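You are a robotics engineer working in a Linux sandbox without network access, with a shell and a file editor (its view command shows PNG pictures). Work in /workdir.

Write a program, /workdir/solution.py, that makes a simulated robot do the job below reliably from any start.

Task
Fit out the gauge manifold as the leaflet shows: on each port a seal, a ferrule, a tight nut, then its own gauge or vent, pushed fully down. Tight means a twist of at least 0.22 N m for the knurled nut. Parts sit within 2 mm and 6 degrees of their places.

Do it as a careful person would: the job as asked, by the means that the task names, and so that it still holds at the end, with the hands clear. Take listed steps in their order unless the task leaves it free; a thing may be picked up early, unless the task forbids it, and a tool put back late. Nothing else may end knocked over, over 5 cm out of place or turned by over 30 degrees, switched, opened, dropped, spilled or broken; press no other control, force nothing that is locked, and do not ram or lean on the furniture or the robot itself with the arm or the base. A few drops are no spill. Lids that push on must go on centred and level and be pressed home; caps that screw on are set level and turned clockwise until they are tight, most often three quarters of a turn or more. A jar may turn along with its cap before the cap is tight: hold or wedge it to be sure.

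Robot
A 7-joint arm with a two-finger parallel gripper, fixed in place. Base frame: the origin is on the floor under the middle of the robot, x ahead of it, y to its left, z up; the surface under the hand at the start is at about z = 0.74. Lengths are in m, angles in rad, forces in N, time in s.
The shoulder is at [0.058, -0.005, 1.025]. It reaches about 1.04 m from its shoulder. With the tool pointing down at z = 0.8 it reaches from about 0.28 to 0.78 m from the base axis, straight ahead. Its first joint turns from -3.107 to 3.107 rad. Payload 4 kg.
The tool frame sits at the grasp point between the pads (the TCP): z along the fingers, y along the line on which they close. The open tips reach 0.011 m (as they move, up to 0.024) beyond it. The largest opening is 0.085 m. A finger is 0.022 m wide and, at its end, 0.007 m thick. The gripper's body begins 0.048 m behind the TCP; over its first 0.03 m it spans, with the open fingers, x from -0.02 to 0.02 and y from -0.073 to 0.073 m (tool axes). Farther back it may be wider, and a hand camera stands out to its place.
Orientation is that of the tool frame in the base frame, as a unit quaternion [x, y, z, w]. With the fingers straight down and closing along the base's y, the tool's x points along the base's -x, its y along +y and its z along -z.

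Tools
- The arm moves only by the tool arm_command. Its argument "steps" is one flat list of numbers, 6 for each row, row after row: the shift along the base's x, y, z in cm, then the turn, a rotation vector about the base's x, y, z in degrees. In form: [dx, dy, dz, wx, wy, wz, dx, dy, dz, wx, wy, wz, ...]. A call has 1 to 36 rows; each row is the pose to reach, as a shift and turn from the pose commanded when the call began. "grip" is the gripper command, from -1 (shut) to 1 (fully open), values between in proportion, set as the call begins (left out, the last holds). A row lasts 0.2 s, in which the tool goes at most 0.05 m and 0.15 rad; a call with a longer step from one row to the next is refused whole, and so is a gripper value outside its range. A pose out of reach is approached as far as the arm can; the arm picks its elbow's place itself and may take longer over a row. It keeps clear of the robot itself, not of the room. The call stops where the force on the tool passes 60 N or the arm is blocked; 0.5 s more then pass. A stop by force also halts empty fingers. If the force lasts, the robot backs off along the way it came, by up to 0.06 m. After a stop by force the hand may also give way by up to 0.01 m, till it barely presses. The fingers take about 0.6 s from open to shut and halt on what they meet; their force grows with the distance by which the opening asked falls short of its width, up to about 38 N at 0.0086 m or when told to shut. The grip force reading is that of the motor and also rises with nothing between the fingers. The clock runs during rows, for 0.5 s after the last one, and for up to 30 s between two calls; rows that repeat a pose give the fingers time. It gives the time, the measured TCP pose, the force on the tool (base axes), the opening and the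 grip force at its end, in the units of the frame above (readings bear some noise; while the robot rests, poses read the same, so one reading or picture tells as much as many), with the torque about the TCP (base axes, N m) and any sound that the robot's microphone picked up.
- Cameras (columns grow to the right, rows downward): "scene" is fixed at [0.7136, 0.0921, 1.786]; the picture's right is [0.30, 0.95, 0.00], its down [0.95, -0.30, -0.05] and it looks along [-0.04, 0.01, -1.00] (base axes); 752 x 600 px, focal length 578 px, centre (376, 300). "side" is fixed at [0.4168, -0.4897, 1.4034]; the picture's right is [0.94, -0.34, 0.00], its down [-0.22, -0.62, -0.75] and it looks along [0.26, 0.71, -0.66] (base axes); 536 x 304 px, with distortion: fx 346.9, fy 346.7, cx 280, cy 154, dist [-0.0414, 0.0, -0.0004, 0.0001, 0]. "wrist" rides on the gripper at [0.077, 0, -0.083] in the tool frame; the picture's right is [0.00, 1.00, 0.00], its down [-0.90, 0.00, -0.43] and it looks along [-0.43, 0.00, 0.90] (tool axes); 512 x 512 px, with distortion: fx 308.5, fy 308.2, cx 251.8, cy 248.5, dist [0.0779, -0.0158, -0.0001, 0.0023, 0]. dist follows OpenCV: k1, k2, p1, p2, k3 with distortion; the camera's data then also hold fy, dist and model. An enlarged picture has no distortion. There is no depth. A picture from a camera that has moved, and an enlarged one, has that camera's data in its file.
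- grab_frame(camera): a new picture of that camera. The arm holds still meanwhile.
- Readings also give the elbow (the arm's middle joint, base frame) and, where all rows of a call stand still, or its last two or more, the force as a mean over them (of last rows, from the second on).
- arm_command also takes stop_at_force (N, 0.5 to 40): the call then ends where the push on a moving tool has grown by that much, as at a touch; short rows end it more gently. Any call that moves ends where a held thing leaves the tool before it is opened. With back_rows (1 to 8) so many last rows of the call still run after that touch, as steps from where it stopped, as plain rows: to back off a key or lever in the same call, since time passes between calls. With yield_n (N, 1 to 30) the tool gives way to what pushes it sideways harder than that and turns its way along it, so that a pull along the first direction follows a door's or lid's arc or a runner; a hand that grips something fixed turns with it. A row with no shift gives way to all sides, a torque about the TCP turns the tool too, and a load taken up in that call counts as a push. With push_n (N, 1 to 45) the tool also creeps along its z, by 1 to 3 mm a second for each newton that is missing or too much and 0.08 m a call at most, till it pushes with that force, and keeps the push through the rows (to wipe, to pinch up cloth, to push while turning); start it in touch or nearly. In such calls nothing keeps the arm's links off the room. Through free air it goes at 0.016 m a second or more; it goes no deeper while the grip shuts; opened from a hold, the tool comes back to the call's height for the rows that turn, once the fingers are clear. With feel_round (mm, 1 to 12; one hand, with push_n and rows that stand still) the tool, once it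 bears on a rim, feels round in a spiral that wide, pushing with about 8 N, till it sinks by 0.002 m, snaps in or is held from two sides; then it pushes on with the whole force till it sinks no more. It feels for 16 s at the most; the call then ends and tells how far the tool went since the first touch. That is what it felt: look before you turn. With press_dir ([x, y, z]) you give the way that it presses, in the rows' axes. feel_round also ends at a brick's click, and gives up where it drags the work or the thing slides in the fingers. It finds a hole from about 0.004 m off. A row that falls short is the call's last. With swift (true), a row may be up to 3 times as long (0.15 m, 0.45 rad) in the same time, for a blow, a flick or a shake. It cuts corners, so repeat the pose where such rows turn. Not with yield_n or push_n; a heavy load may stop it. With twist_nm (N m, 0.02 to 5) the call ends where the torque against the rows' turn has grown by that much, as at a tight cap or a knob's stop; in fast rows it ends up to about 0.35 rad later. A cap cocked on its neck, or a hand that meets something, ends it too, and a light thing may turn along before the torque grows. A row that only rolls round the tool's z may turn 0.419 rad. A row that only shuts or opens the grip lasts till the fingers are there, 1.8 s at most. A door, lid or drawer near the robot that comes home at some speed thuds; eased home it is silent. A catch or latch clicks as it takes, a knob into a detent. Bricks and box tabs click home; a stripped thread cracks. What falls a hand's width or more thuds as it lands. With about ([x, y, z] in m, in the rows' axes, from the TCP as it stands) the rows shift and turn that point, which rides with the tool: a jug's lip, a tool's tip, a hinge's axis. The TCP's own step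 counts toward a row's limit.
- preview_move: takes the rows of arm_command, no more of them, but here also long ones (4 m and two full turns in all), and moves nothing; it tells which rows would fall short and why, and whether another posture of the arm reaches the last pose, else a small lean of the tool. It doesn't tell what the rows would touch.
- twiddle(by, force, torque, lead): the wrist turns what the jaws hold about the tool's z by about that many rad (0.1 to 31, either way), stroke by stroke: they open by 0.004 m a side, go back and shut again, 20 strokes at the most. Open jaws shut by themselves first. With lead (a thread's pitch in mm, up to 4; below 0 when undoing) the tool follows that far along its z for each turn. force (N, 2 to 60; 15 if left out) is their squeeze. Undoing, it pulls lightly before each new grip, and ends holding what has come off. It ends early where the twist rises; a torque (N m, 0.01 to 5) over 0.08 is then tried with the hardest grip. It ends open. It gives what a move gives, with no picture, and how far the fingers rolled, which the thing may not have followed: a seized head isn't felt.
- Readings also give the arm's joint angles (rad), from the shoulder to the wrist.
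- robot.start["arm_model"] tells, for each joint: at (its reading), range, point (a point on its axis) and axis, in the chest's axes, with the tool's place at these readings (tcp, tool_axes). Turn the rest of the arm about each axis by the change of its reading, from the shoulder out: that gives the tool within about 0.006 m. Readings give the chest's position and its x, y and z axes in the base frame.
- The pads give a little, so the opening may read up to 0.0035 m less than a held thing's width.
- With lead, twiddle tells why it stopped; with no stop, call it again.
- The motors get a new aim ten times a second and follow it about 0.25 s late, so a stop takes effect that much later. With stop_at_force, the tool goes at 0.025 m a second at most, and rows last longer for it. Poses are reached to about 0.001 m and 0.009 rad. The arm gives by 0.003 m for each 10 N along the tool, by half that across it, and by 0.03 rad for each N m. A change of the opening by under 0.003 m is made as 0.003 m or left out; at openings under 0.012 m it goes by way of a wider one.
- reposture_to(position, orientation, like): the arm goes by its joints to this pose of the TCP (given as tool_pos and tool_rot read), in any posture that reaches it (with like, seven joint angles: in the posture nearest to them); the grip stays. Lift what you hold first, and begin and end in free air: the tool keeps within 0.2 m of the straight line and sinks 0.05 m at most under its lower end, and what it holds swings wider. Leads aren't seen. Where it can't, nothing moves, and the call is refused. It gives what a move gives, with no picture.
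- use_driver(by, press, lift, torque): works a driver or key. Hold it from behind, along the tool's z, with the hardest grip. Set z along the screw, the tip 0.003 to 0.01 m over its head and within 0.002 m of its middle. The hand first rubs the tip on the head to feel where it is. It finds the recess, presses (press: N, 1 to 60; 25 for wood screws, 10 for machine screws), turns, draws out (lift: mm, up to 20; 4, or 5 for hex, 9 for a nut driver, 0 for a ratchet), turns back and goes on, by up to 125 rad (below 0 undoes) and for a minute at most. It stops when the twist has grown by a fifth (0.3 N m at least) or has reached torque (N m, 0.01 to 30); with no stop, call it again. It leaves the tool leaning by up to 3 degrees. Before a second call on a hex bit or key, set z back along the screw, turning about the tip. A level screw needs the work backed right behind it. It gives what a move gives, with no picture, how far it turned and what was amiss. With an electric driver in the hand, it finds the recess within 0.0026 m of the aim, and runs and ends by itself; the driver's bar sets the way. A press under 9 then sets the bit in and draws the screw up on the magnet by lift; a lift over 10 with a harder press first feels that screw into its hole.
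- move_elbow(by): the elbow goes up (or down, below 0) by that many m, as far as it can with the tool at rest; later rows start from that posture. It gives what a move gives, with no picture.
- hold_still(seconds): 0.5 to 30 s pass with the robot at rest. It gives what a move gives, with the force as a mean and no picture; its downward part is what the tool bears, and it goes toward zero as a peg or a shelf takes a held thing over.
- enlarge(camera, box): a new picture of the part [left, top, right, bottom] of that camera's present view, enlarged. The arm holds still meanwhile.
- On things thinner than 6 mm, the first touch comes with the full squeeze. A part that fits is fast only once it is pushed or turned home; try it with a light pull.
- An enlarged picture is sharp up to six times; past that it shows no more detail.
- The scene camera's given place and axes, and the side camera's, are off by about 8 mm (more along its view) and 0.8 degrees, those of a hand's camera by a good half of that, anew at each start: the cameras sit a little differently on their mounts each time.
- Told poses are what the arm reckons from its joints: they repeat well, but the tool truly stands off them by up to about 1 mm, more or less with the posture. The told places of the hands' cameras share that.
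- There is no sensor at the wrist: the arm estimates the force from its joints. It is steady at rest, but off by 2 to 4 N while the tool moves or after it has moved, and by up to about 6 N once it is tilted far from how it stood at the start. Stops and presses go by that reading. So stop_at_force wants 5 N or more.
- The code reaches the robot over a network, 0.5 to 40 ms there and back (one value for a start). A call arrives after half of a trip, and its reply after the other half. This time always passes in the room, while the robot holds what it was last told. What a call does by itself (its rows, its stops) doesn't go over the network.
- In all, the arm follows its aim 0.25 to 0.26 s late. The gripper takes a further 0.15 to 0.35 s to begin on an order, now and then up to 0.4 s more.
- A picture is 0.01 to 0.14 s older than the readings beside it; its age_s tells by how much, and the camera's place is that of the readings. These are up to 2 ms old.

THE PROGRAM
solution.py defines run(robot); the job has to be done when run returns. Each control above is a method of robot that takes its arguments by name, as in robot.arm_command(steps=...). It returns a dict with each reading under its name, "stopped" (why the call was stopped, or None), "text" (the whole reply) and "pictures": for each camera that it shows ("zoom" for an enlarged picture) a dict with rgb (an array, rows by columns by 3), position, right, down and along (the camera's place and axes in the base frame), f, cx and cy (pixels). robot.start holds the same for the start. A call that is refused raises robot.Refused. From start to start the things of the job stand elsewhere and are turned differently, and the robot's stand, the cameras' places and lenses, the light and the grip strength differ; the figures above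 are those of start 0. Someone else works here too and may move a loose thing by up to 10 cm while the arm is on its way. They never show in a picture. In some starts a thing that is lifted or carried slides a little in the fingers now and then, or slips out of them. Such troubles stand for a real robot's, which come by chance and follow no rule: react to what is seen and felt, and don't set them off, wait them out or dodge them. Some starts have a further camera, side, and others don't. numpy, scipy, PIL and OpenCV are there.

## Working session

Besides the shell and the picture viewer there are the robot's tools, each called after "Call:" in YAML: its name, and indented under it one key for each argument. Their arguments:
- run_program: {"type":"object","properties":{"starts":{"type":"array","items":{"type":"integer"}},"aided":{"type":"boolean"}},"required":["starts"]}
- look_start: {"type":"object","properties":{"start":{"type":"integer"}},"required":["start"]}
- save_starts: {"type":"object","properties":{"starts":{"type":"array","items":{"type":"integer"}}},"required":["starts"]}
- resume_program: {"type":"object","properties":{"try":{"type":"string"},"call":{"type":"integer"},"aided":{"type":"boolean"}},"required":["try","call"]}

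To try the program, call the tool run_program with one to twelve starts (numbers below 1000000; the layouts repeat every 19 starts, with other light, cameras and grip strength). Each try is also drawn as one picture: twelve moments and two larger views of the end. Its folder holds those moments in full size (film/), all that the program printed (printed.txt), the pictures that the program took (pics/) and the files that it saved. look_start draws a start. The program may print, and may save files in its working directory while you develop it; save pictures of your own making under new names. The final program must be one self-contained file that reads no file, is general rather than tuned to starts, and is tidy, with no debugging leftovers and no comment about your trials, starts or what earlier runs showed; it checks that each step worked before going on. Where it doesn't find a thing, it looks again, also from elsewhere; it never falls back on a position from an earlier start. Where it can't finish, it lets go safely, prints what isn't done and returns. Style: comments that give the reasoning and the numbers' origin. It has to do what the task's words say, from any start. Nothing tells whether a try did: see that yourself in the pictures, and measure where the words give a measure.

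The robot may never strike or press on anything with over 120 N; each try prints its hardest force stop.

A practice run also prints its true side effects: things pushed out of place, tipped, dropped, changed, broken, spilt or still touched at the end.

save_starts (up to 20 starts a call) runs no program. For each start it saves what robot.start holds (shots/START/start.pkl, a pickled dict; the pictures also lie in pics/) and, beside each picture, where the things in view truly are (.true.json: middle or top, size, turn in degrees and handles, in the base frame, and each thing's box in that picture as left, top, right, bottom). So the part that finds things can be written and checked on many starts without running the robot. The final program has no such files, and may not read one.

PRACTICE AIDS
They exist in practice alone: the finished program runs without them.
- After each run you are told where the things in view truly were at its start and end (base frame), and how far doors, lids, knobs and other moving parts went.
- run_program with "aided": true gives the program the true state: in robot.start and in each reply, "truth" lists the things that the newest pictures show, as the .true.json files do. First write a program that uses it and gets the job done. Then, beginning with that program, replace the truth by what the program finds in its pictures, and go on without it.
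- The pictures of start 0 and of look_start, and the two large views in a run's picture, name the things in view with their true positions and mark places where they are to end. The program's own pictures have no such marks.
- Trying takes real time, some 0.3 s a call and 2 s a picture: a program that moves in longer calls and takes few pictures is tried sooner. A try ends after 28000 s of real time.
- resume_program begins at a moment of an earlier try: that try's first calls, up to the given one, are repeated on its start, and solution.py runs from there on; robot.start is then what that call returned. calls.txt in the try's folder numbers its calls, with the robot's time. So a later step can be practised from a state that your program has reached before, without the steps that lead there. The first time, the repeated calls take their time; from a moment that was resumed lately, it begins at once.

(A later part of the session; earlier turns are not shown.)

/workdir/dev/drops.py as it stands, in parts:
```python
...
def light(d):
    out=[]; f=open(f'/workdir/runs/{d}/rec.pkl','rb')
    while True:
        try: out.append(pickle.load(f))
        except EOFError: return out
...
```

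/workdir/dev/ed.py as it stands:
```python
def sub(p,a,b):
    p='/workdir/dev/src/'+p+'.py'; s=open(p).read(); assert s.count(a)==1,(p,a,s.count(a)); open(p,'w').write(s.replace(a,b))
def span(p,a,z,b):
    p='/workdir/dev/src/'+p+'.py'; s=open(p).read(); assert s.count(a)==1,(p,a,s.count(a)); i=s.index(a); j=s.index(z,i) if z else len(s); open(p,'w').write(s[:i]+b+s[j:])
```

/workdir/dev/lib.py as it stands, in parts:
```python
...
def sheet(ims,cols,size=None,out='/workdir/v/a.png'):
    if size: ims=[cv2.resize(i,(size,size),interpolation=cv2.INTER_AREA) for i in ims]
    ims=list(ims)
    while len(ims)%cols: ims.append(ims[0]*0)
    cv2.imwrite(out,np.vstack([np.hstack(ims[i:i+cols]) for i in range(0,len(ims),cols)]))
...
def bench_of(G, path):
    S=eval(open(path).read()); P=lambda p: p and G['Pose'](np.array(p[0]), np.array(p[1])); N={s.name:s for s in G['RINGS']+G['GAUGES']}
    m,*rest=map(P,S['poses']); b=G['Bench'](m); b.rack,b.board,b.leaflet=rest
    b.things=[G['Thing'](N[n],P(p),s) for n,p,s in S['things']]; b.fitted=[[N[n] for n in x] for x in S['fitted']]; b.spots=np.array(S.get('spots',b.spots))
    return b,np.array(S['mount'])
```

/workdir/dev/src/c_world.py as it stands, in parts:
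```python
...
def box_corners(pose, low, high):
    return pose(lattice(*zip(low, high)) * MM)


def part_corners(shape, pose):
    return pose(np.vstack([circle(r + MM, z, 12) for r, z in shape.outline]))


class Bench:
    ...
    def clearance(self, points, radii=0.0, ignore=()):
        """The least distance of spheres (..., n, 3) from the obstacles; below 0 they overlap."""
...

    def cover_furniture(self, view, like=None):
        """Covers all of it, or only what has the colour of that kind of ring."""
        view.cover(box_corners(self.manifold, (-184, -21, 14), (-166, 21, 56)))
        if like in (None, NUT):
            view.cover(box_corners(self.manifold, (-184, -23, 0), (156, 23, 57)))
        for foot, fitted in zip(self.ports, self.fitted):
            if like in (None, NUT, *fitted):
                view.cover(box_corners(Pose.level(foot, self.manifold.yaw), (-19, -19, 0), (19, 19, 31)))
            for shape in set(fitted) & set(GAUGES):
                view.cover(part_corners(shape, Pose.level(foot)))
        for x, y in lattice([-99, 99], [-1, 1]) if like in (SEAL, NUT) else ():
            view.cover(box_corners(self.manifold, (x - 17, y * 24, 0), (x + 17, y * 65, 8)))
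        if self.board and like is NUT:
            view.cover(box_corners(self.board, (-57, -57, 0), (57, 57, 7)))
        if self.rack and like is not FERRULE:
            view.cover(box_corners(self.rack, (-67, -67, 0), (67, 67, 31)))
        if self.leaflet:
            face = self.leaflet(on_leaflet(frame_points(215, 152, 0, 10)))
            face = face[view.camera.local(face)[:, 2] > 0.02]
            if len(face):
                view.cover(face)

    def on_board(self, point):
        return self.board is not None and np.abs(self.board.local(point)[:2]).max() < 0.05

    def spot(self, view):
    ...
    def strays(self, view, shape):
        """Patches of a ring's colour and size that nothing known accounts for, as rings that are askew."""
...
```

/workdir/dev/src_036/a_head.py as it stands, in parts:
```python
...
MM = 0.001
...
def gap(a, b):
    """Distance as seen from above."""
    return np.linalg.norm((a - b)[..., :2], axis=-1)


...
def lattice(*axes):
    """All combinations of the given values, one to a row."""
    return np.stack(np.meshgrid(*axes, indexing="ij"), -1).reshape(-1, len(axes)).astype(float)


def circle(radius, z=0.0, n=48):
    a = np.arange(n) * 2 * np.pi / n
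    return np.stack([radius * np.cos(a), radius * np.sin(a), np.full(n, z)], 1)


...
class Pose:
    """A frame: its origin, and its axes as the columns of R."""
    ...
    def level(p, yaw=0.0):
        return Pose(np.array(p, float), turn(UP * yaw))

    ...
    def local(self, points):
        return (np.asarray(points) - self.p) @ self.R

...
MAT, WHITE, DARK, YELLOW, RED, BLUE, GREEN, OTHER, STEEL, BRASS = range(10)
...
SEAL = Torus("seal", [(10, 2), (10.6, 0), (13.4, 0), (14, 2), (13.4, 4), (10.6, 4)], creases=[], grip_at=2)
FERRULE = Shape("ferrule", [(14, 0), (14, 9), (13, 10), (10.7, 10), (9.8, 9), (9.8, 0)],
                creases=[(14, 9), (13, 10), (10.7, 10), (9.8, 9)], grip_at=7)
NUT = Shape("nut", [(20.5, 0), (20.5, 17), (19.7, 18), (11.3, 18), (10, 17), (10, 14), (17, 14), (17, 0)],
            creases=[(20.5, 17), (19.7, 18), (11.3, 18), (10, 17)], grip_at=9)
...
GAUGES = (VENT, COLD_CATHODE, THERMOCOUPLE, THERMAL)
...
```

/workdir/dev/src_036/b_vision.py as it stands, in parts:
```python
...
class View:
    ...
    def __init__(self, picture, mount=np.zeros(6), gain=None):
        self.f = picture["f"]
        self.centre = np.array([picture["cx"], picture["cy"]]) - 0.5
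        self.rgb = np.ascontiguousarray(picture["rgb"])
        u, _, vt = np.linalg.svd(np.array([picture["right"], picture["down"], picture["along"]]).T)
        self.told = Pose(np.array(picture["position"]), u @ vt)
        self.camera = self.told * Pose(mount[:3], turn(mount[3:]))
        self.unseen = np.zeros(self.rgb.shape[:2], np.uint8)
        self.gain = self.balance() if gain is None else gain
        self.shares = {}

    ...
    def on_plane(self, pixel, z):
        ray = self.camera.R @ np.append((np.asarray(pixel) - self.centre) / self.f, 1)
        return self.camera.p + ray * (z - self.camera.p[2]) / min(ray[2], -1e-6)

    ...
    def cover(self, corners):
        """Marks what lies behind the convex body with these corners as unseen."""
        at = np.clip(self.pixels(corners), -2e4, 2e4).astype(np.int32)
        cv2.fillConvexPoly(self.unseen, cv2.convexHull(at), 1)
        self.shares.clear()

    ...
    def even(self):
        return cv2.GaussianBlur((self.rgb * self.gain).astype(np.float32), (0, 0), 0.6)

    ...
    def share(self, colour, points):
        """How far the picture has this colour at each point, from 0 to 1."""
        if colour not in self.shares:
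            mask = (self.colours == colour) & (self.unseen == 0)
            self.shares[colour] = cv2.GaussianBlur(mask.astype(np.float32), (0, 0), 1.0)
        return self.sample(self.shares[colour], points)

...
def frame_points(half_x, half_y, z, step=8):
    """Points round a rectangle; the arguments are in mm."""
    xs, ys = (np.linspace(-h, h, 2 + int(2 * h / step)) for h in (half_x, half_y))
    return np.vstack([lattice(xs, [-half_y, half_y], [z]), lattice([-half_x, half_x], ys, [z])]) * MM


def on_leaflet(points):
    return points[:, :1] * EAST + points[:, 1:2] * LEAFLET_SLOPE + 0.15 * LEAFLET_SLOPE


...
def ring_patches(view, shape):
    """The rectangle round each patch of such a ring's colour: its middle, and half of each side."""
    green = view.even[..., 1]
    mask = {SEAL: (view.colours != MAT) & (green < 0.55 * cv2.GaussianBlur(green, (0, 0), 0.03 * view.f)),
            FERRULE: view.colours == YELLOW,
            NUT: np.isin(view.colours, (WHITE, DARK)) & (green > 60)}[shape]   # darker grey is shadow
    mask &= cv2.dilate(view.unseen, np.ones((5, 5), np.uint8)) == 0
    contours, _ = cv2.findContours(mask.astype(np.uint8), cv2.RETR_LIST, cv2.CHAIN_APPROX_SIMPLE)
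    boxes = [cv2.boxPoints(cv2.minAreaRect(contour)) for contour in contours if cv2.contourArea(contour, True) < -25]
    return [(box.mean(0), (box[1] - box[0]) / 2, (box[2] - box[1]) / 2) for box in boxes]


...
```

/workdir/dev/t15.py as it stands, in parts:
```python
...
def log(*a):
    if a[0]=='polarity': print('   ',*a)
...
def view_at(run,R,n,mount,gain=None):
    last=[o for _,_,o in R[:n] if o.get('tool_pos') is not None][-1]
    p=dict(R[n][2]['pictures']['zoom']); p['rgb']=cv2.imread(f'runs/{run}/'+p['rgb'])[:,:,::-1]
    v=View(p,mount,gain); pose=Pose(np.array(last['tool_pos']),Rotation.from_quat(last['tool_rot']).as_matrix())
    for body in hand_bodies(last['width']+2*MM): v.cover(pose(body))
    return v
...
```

```bash
cd /workdir; time python3 dev/t5.py 0 2 6 9; cat dev/t15.py dev/t14.py dev/t12.py dev/lib.py dev/ed.py
```

```text
0 0/10/22 0/10/22 0/10/22 0/10/22 | 0/32/22 0/40/22 0/9/22 0/5/22 | 0/24/21 0/17/21 0/60/21 10/36/16 | 30/44/47 40/9/2 0/12/13 0/32/25 5s
lying 2 vent fitting 0.8280059246855369
2 0/10/22 0/10/22 0/10/22 0/10/22 | 0/19/22 0/32/22 0/11/22 0/16/22 | 0/14/21 0/13/21 0/33/21 0/63/21 | NONE 65/3/2 0/21/13 40/62/13 4s
6 0/10/22 0/10/22 0/10/22 0/10/22 | 0/20/22 0/16/22 10/18/22 0/8/22 | 0/14/21 0/12/21 0/59/21 0/11/21 | 0/19/47 50/43/2 0/113/13 0/40/25 4s
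9 0/10/22 0/10/22 0/10/22 0/10/22 | 0/10/22 10/13/22 10/10/22 0/9/22 | 0/17/21 0/20/21 0/23/21 0/97/21 | 0/51/47 40/33/2 0/122/13 10/15/15 5s
import sys; sys.path.insert(0,'dev')
from t14 import *
exec(src('a_head','b_vision','c_world','d_arm','e_plan'))
def log(*a):
    if a[0]=='polarity': print('   ',*a)
N={s.name:s for s in RINGS}
def view_at(run,R,n,mount,gain=None):
    last=[o for _,_,o in R[:n] if o.get('tool_pos') is not None][-1]
    p=dict(R[n][2]['pictures']['zoom']); p['rgb']=cv2.imread(f'runs/{run}/'+p['rgb'])[:,:,::-1]
    v=View(p,mount,gain); pose=Pose(np.array(last['tool_pos']),Rotation.from_quat(last['tool_rot']).as_matrix())
    for body in hand_bodies(last['width']+2*MM): v.cover(pose(body))
    return v
if __name__=='__main__':
  for k,(run,n,name,T,aim) in enumerate(fallen()):
    R=light(run); b,mount=bench_of(globals(),f'runs/{run}/state_{n-2:04d}.txt'); c=np.array(T['centre'])
    w=view_at(run,R,n-2,mount); v=view_at(run,R,n,mount,w.gain)
    print(k,name,c,T['tilt'],T['yaw'])
    for tag,u in (('wide',w),('close',v)):
        S=b.strays(u,N[name]); print('   ',tag,[((s.pose.p-[c[0],c[1],0.74])*1000,round(s.pose.yaw/DEG),s.steep) for s in S])
    if name=='nut': upended(view_at(run,R,n,mount),Pose.level([c[0],c[1],0.74]))
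import sys,re; sys.path.insert(0,'dev')
from lib import *
from drops import light
def fallen():
    out=[]
    for run in sorted(glob.glob('runs/035_start*')):
        run=run[5:]
        for l in open(f'runs/{run}/log.txt'):
            m=re.match(r'\[(\d+)\] FALLEN (\w+) (\{.*\}) aim (.*)',l)
            if m: out.append((run,int(m[1]),m[2],eval(m[3]),np.array(eval(m[4]))))
    return out
if __name__=='__main__':
    ims=[]
    for k,(run,n,name,T,aim) in enumerate(fallen()):
        print(k,run,n,name,T['centre'],T.get('tilt'),T.get('yaw'))
        im=cv2.imread(f'runs/{run}/p{n:04d}_zoom.jpg'); im=cv2.resize(im,(200,200),interpolation=cv2.INTER_AREA); cv2.putText(im,'%d %s %s'%(k,name[:3],T.get('tilt')),(3,14),0,.45,(0,0,255),1); ims.append(im)
    sheet(ims,8)
import sys; sys.path.insert(0,'dev')
from lib import *
exec(src('a_head','b_vision','c_world','d_arm'))
from multiprocessing import Pool
def wides(run):
    R=recs(run); states=sorted(glob.glob(f'runs/{run}/state_*.txt')); last=None
    for i,(n,kw,o) in enumerate(R):
        if 'tool_pos' in o and o['tool_pos'] is not None: last=o
        if n!='enlarge' or kw['box']!=[0,0,512,512] or i<20 or not states: continue
        st=[s for s in states if int(s[-8:-4])<=i] or states[:1]
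        b,mount=bench_of(globals(),st[-1]); v=View(o['pictures']['zoom'],mount)
        pose=Pose(np.array(last['tool_pos']),Rotation.from_quat(last['tool_rot']).as_matrix())
        for body in hand_bodies(last['width']+2*MM): v.cover(pose(body))
        yield i,b,v,o.get('truth') or []
def one(run):
    out=[]; sc={}
    for i,b,v,T in wides(run):
        b.rack=b.rack and follow_square(v,RACK_LOOK,b.rack); b.board=b.board and follow_square(v,BOARD_LOOK,b.board)
        for t in b.spot(v):
            ok=[x for x in T if t.shape.name in x['name'] and 'board' not in x['name'] and gap(np.array(x['centre']),t.middle)<0.015 and (x.get('tilt',0)<45)==t.upright]
            if ok: sc.setdefault(t.shape.name+('' if t.upright else ' lying'),[]).append(float(t.score))
            else: out.append('%s %d FALSE %s%s %s %.2f | %s'%(run,i,t.shape.name,'' if t.upright else ' LYING',t.middle,t.score,[(x['name'],x['centre'],x.get('tilt')) for x in T if gap(np.array(x['centre']),t.middle)<0.05]))
    return out,sc
if __name__=='__main__':
    runs=[r[5:] for a in sys.argv[1:] for r in sorted(glob.glob(f'runs/{a}*')) if os.path.exists(r+'/rec.pkl')]; S={}
    for out,sc in Pool(2).map(one,runs):
        for l in out: print(l[:230])
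        for k,x in sc.items(): S.setdefault(k,[]).extend(x)
    for k,x in S.items(): print(k,len(x),np.percentile(x,[0,2,10,50,90]))
import sys,json,time,pickle,glob,os
def log(*a): pass
def src(*names): return ''.join(open('/workdir/dev/src/%s.py'%n).read() for n in names)
import numpy as np, cv2
np.set_printoptions(precision=3,suppress=True,linewidth=200)
def recs(d):
    out=[]; f=open(f'/workdir/runs/{d}/rec.pkl','rb')
    while True:
        try: n,kw,o=pickle.load(f)
        except EOFError: break
        for p in (o.get('pictures') or {}).values():
            if isinstance(p['rgb'],str): p['rgb']=cv2.imread(f'/workdir/runs/{d}/'+p['rgb'])[:,:,::-1]
            elif p['rgb'] is not None: p['rgb']=cv2.imdecode(p['rgb'],1)
        out.append((n,kw,o))
    return out
def truth(i): return json.load(open(f'/workdir/shots/{i%19}/pics/000_scene.true.json'))['things']
def dots(im,v,P,col=(0,0,255),r=1):
    for u in v.pixels(P): cv2.circle(im,(int(round(u[0])),int(round(u[1]))),r,col,-1) if r else cv2.rectangle(im,(int(round(u[0])),int(round(u[1]))),(int(round(u[0])),int(round(u[1]))),col)
def bgr(v): return v.rgb[:,:,::-1].copy()
def sheet(ims,cols,size=None,out='/workdir/v/a.png'):
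    if size: ims=[cv2.resize(i,(size,size),interpolation=cv2.INTER_AREA) for i in ims]
    ims=list(ims)
    while len(ims)%cols: ims.append(ims[0]*0)
    cv2.imwrite(out,np.vstack([np.hstack(ims[i:i+cols]) for i in range(0,len(ims),cols)]))
PAL=np.array([(142,130,68),(255,255,255),(0,0,0),(0,220,255),(0,0,255),(255,0,0),(0,200,0),(255,0,255),(90,90,90)],np.uint8)
def bench_of(G, path):
    S=eval(open(path).read()); P=lambda p: p and G['Pose'](np.array(p[0]), np.array(p[1])); N={s.name:s for s in G['RINGS']+G['GAUGES']}
    m,*rest=map(P,S['poses']); b=G['Bench'](m); b.rack,b.board,b.leaflet=rest
    b.things=[G['Thing'](N[n],P(p),s) for n,p,s in S['things']]; b.fitted=[[N[n] for n in x] for x in S['fitted']]; b.spots=np.array(S.get('spots',b.spots))
    return b,np.array(S['mount'])
def sub(p,a,b):
    p='/workdir/dev/src/'+p+'.py'; s=open(p).read(); assert s.count(a)==1,(p,a,s.count(a)); open(p,'w').write(s.replace(a,b))
def span(p,a,z,b):
    p='/workdir/dev/src/'+p+'.py'; s=open(p).read(); assert s.count(a)==1,(p,a,s.count(a)); i=s.index(a); j=s.index(z,i) if z else len(s); open(p,'w').write(s[:i]+b+s[j:])<string>:40: RuntimeWarning: invalid value encountered in divide

real	0m17.445s
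user	0m17.555s
sys	0m0.060s
```

```bash
cd /workdir; cat dev/drops.py | head -30; cat dev/src/x11.py; ls runs | tail -40; grep -c strays runs/036*/log.txt
```

```text
import sys; sys.path.insert(0,'dev')
import pickle,glob,os,numpy as np,re
np.set_printoptions(precision=3,suppress=True,linewidth=200)
def light(d):
    out=[]; f=open(f'/workdir/runs/{d}/rec.pkl','rb')
    while True:
        try: out.append(pickle.load(f))
        except EOFError: return out
if __name__=='__main__':
  for run in [r[5:] for a in sys.argv[1:] for r in sorted(glob.glob(f'runs/{a}*')) if os.path.exists(r+'/rec.pkl')]:
    R=light(run)
    for i,(n,kw,o) in enumerate(R):
        if o.get('stopped') and 'left the tool' in o['stopped']:
            g=max(j for j in range(i) if R[j][0]=='arm_command' and 'grip' in R[j][1] and len(R[j][1]['steps'])==6)
            p0=np.array(R[g][2]['tool_pos'])
            name=[m for m in re.findall(r'\[(\d+)\] measure (\w+)',open(f'runs/{run}/log.txt').read()) if int(m[0])<=i][-1][1]
            def T(j): return [t for t in R[j][2].get('truth') or [] if name in t['name'] and 'board' not in t['name'] and not (name=='thermal' and 'couple' in t['name'])]
            before=[np.array(t['centre']) for j in range(max(0,g-40),g) for t in T(j) if np.linalg.norm(np.array(t['centre'])-p0)>0.06]
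            print(run,i,name,'t %.1f'%(o['time_s']-R[g][2]['time_s']),'calls',i-g,'from',p0,'to',np.array(o['tool_pos']),'w',R[g][2]['width'],R[g][2]['gripper_force'],'->',o['width'],o['stopped'][:17])
            seen=None
            for j in range(i,min(i+9,len(R))):
                now=[(t['centre'],t.get('tilt')) for t in T(j) if all(np.linalg.norm(b-t['centre'])>0.003 for b in before)]
                if now and now!=seen: print('      ',j,now); seen=now
_take = Fitter.take
def _dropping_take(f, shape, seat, ignore=(), near=None):
    rng = f.__dict__.setdefault('rng', np.random.default_rng(int(f.robot.start['pictures']['scene']['rgb'].sum())))
    count = f.__dict__.setdefault('dropped', {})
    _take(f, shape, seat, ignore, near)
    key = shape if shape in RINGS else 'gauge'
    if ignore and count.get(key, 0) < (2 if shape in RINGS else 1) and rng.random() < (0.5 if shape in RINGS else 0.2):
        count[key] = count.get(key, 0) + 1
        arm = f.arm; share = rng.choice([0, 0.3, 0.6, 0.85]) if shape in RINGS else 0
        if share: f.travel(between(arm.pose, f.approach(seat, ignore).hover, share))
        if shape in GAUGES: arm.move(arm.pose.shifted(-UP * 0.05))
        log('TEST DROP', shape.name, share, arm.pose.p)
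        arm.grip(open_width(shape) + 0.01); f.robot.hold_still(seconds=1); arm.grip(max(0, shut_width(shape) - 9 * MM))
        raise Trouble('test drop')
Fitter.take = _dropping_take
031_start24
031_start25
031_start26
031_start27
031_start28
032_start20
033_start18
034_start29
034_start30
034_start31
034_start32
034_start33
034_start34
034_start35
034_start36
034_start37
034_start38
034_start39
034_start40
035_start30
035_start32
035_start33
035_start34
035_start35
035_start36
035_start38
035_start39
036_start41
036_start42
036_start43
036_start44
036_start45
036_start46
036_start47
036_start48
036_start49
036_start50
036_start56
036_start59
037_start40
runs/036_start41/log.txt:523
runs/036_start42/log.txt:3
runs/036_start43/log.txt:2
runs/036_start44/log.txt:108
runs/036_start45/log.txt:11
runs/036_start46/log.txt:308
runs/036_start47/log.txt:18
runs/036_start48/log.txt:4
runs/036_start49/log.txt:174
runs/036_start50/log.txt:124
runs/036_start56/log.txt:433
runs/036_start59/log.txt:29
```

```bash
cd /workdir; cat > dev/t20.py <<'E'
import sys,re; sys.path.insert(0,'dev')
from t15 import *
def cases():
    out=[]
    for run in sorted(glob.glob('runs/03[456]_start*')):
        run=run[5:]; R=light(run); states=sorted(glob.glob(f'runs/{run}/state_*.txt')); seen=[]
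        for l in open(f'runs/{run}/log.txt'):
            m=re.match(r'\[(\d+)\] strays (\w+)',l)
            if not m: continue
            n=int(m[1])
            if R[n][0]!='enlarge' or R[n][1]['box']==[0,0,512,512]: continue
            st=[s for s in states if int(s[-8:-4])<=n] or states[:1]
            b,mount=bench_of(globals(),st[-1])
            w=max(j for j in range(n) if R[j][0]=='enlarge' and R[j][1]['box']==[0,0,512,512])
            v=view_at(run,R,n,mount,view_at(run,R,w,mount).gain)
            c=v.on_plane((256,256),0.75)
            if any(s==m[2] and gap(c,p)<0.01 for s,p in seen): continue
            seen.append((m[2],c))
            T=[t for t in R[n][2].get('truth') or [] if m[2] in t['name'] and 'board' not in t['name'] and gap(np.array(t['centre']),c)<0.05]
            out.append((run,n,m[2],b,v,T,st[-1]))
    return out
if __name__=='__main__':
    C=cases(); ims=[]
    pickle.dump([(run,n,name,st,v.rgb,v.f,v.centre,v.camera.p,v.camera.R,v.gain,v.unseen,T) for run,n,name,b,v,T,st in C],open('dev/strays.pkl','wb'))
    for k,(run,n,name,b,v,T,st) in enumerate(C):
        im=cv2.resize(bgr(v),(150,150),interpolation=cv2.INTER_AREA); cv2.putText(im,'%d %s %s'%(k,name[:3],[t.get('tilt') for t in T]),(3,14),0,.4,(0,0,255),1); ims.append(im)
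    print(len(ims)); sheet(ims,11)
E
time python3 dev/t20.py
```

```text
105
real	0m4.488s
user	0m3.787s
sys	0m0.600s
```

View /workdir/v/a.png

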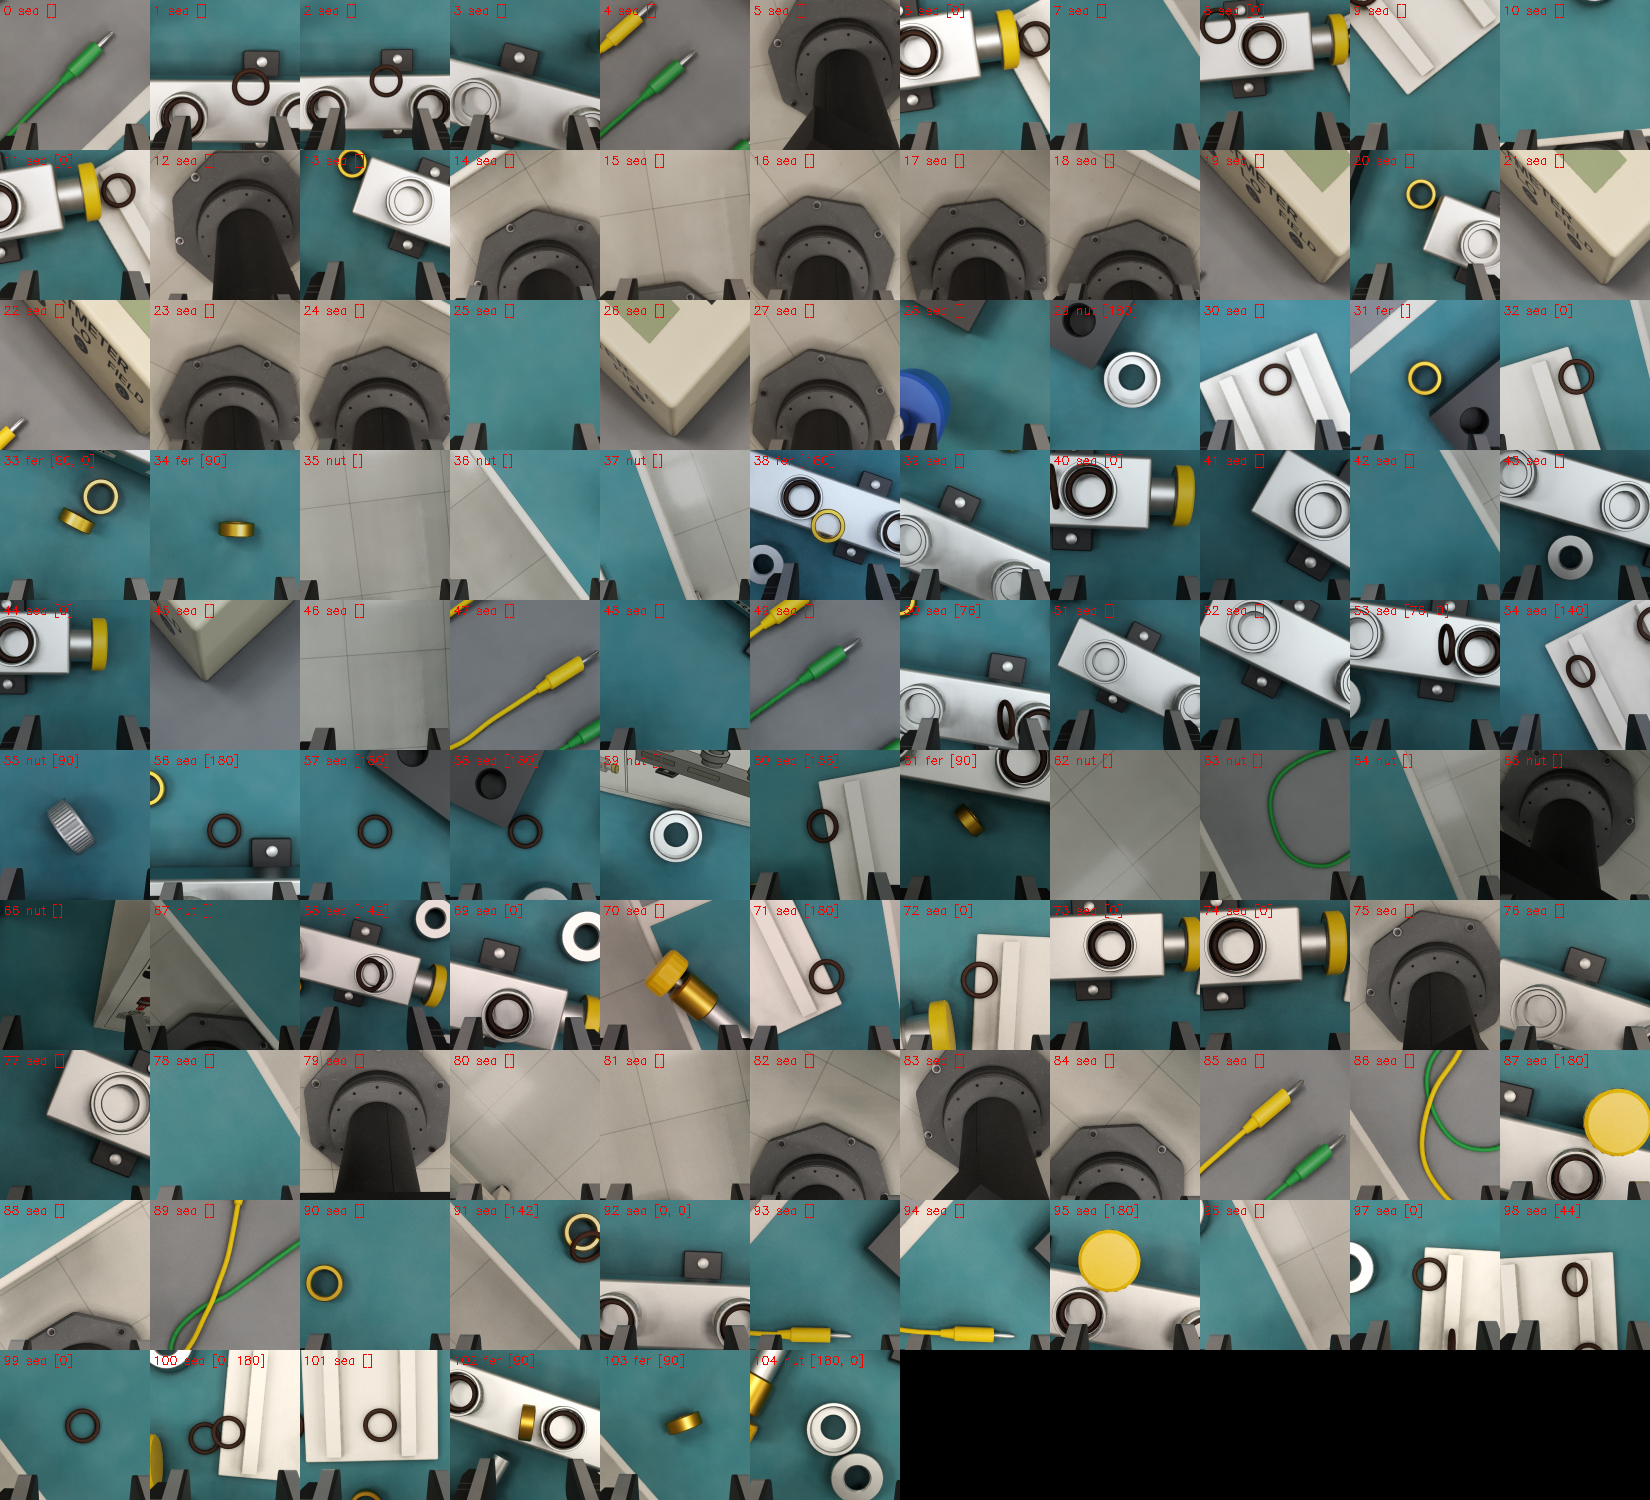

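```bash
cd /workdir; cat > dev/t21.py <<'E'
import sys,re; sys.path.insert(0,'dev')
from t20 import *
C=cases(); ims=[]
for k,(run,n,name,b,v,T,st) in enumerate(C):
    if name!='seal': continue
    r,g,bl=cv2.split(cv2.GaussianBlur(v.even,(0,0),1.0))
    mask=(r>1.15*g)&(r<2.4*g)&(bl>0.6*g)&(g<90)
    mask=cv2.morphologyEx(mask.astype(np.uint8),cv2.MORPH_OPEN,np.ones((3,3),np.uint8))
    im=bgr(v); im[mask>0]=(255,0,255)
    im=cv2.resize(im,(150,150),interpolation=cv2.INTER_AREA); cv2.putText(im,'%d %s %s'%(k,name[:3],[t.get('tilt') for t in T]),(3,14),0,.4,(0,0,255),1); ims.append(im)
sheet(ims,11)
E
time python3 dev/t21.py
```

```text
real	0m4.767s
user	0m4.483s
sys	0m0.574s
```

View /workdir/v/a.png

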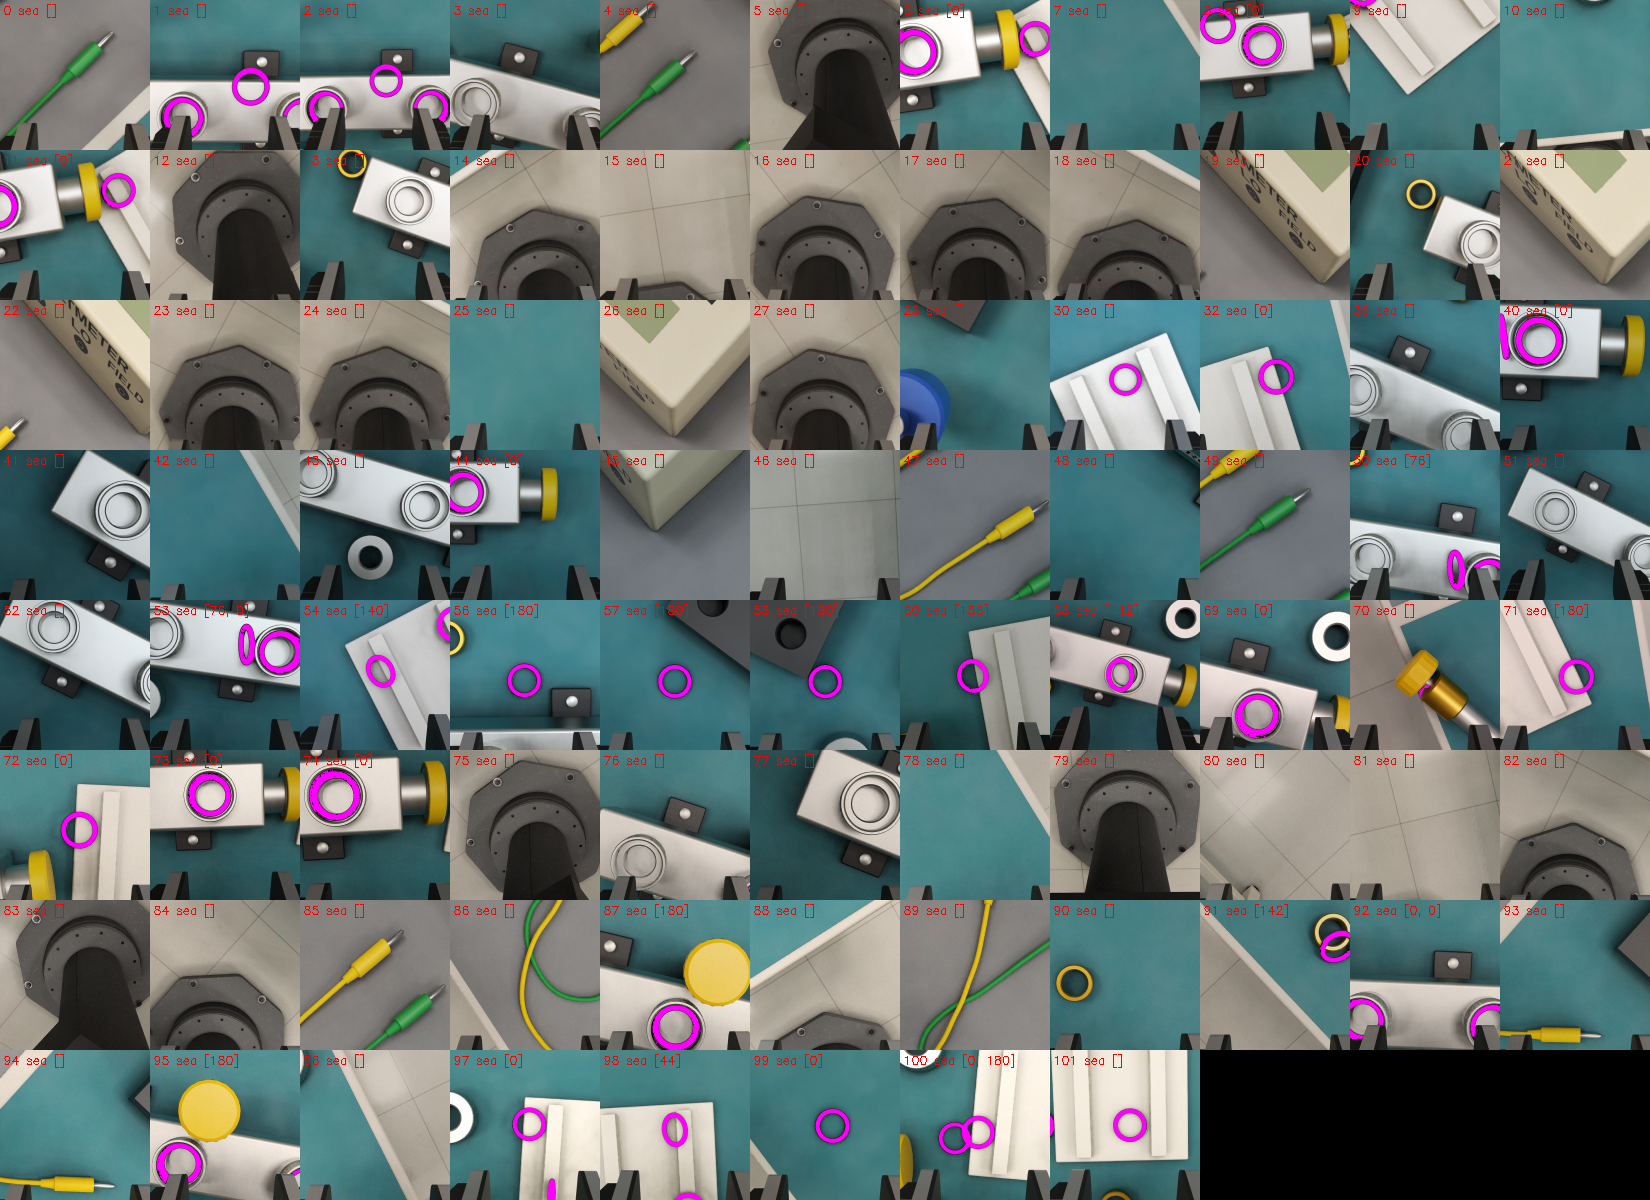

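```bash
cd /workdir; cat > dev/e5.py <<'E'
import sys; sys.path.insert(0,'dev')
from ed import *
sub('b_vision','''        self.f = picture["f"]
''','''        self.f = picture["f"]
        self.enlarged = gain is not None
''')
sub('b_vision','''    green = view.even[..., 1]
    mask = {SEAL: (view.colours != MAT) & (green < 0.55 * cv2.GaussianBlur(green, (0, 0), 0.03 * view.f)),
            FERRULE: view.colours == YELLOW,
            NUT: np.isin(view.colours, (WHITE, DARK)) & (green > 60)}[shape]   # darker grey is shadow
''','''    red, green, blue = cv2.split(view.even)
    if shape is FERRULE:
        mask = view.colours == YELLOW
    elif shape is NUT:   # darker grey is shadow
        mask = np.isin(view.colours, (WHITE, DARK)) & (green > 60)
    elif view.enlarged:   # the seal's brown, about (60, 41, 34), shows only then
        mask = (red > 1.15 * green) & (red < 2.4 * green) & (blue > 0.6 * green) & (green < 90)
        mask = cv2.medianBlur(mask.astype(np.uint8), 5) > 0
    else:
        mask = (view.colours != MAT) & (green < 0.55 * cv2.GaussianBlur(green, (0, 0), 0.03 * view.f))
''')
span('c_world','    def cover_furniture','    def on_board','''    def cover_furniture(self, view, like=None):
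        """Covers all of it, or only what could pass for that kind of ring."""
        steel = like in (None, NUT)
        dark = steel or (like is SEAL and not view.enlarged)
        view.cover(box_corners(self.manifold, (-184, -21, 14), (-166, 21, 56)))
        if steel:
            view.cover(box_corners(self.manifold, (-184, -23, 0), (156, 23, 57)))
        for foot, fitted in zip(self.ports, self.fitted):
            if steel or like in fitted:
                view.cover(foot + np.vstack([circle(21 * MM if steel else 16 * MM, z * MM, 12) for z in (10, 31 if steel else 27)]))
            for shape in set(fitted) & set(GAUGES):
                view.cover(part_corners(shape, Pose.level(foot)))
        for x, y in lattice([-99, 99], [-1, 1]) if dark and like else ():
            view.cover(box_corners(self.manifold, (x - 17, y * 24, 0), (x + 17, y * 65, 8)))
        if self.board and like is NUT:
            view.cover(box_corners(self.board, (-57, -57, 0), (57, 57, 7)))
        if self.rack and dark:
            view.cover(box_corners(self.rack, (-67, -67, 0), (67, 67, 31)))
        if self.leaflet:
            face = self.leaflet(on_leaflet(frame_points(215, 152, 0, 10)))
            face = face[view.camera.local(face)[:, 2] > 0.02]
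            if len(face):
                view.cover(face)

''')
E
python3 dev/e5.py; cat > dev/t22.py <<'E'
import sys,re; sys.path.insert(0,'dev')
from t20 import *
C=cases()
for k,(run,n,name,b,v,T,st) in enumerate(C):
    shape=N[name]; b.cover_furniture(v,like=shape); out=[]
    for pixel,*sides in ring_patches(v,shape):
        line=np.linspace(v.camera.p,v.on_plane(pixel,b.table),300)
        z=line[np.append(b.clearance(line[:-1,None],ignore=b.things)<0,True).argmax(),2]
        middle=v.on_plane(pixel,z+shape.radius/2)
        short,long=sorted((v.on_plane(pixel+side,middle[2])-middle for side in sides),key=np.linalg.norm)
        narrow,wide=np.linalg.norm([short,long],axis=1)
        if 0.5<wide/shape.radius<1.6 and narrow>0.3*shape.height:
            d=[round(float(gap(np.array(t['centre']),middle))*1000,1) for t in T]
            out.append('w%.2f n%.2f z%.0f mat%.2f d%s'%(wide/shape.radius,narrow/shape.radius,(z-b.table)*1000,v.share(MAT,middle+circle(1.5*shape.radius)).mean(),d))
    if out or T: print(k,name,[t.get('tilt') for t in T],out)
E
python3 dev/t22.py
```

```text
1 seal [] ['w0.93 n0.91 z56 mat0.20 d[]']
2 seal [] ['w0.92 n0.90 z56 mat0.21 d[]']
6 seal [0] ['w0.94 n0.82 z15 mat0.00 d[81.9]']
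8 seal [0] ['w0.92 n0.91 z56 mat0.03 d[36.3]']
9 seal [] ['w0.68 n0.16 z5 mat0.04 d[]']
11 seal [0] ['w0.95 n0.91 z15 mat0.00 d[1.5]']
29 nut [180] ['w1.05 n1.03 z0 mat0.84 d[1.8]']
30 seal [] ['w0.94 n0.93 z5 mat0.00 d[]']
31 ferrule [] ['w0.99 n0.98 z0 mat1.00 d[]']
32 seal [0] ['w0.95 n0.94 z6 mat0.48 d[1.3]']
33 ferrule [90, 0] ['w0.92 n0.41 z0 mat0.92 d[1.5, 27.4]', 'w0.99 n0.98 z0 mat0.90 d[25.1, 1.0]']
34 ferrule [90] ['w0.88 n0.44 z0 mat1.00 d[1.4]']
38 ferrule [180] ['w0.97 n0.96 z56 mat0.29 d[1.0]']
40 seal [0] ['w0.98 n0.16 z56 mat0.00 d[22.9]']
44 seal [0] []
50 seal [76] ['w1.01 n0.41 z56 mat0.00 d[1.8]']
53 seal [76, 0] ['w0.98 n0.39 z56 mat0.00 d[1.1, 21.5]']
54 seal [140] ['w0.97 n0.78 z6 mat0.21 d[1.4]', 'w0.94 n0.35 z10 mat0.03 d[62.5]']
55 nut [90] ['w1.06 n0.51 z0 mat1.00 d[1.0]']
56 seal [180] ['w0.94 n0.93 z0 mat1.00 d[1.5]']
57 seal [180] ['w0.94 n0.93 z0 mat1.00 d[2.6]']
58 seal [180] ['w0.93 n0.93 z0 mat0.83 d[2.1]']
60 seal [156] ['w0.96 n0.89 z0 mat0.54 d[1.7]']
61 ferrule [90] ['w0.91 n0.44 z0 mat1.00 d[2.5]']
68 seal [142] ['w0.87 n0.84 z76 mat0.09 d[1.3]']
69 seal [0] []
71 seal [180] ['w0.94 n0.94 z6 mat0.48 d[0.9]']
72 seal [0] ['w0.97 n0.96 z0 mat0.46 d[1.1]']
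73 seal [0] []
74 seal [0] []
87 seal [180] []
91 seal [142] ['w0.83 n0.78 z0 mat0.46 d[1.2]']
92 seal [0, 0] []
95 seal [180] []
97 seal [0] ['w0.60 n0.20 z14 mat0.00 d[54.4]', 'w0.94 n0.93 z6 mat0.44 d[1.1]']
98 seal [44] ['w0.76 n0.20 z14 mat0.00 d[53.7]', 'w0.98 n0.73 z6 mat0.06 d[2.0]']
99 seal [0] ['w0.94 n0.93 z0 mat1.00 d[0.8]']
100 seal [0, 180] []
101 seal [] ['w0.60 n0.11 z0 mat0.04 d[]', 'w0.94 n0.94 z6 mat0.00 d[]']
102 ferrule [90] ['w0.95 n0.39 z56 mat0.19 d[1.2]']
103 ferrule [90] ['w0.94 n0.42 z0 mat1.00 d[2.4]']
104 nut [180, 0] ['w1.03 n0.97 z0 mat0.57 d[45.4, 2.3]', 'w1.05 n1.04 z0 mat0.85 d[2.8, 40.3]', 'w0.64 n0.45 z0 mat0.31 d[69.8, 111.5]']
```

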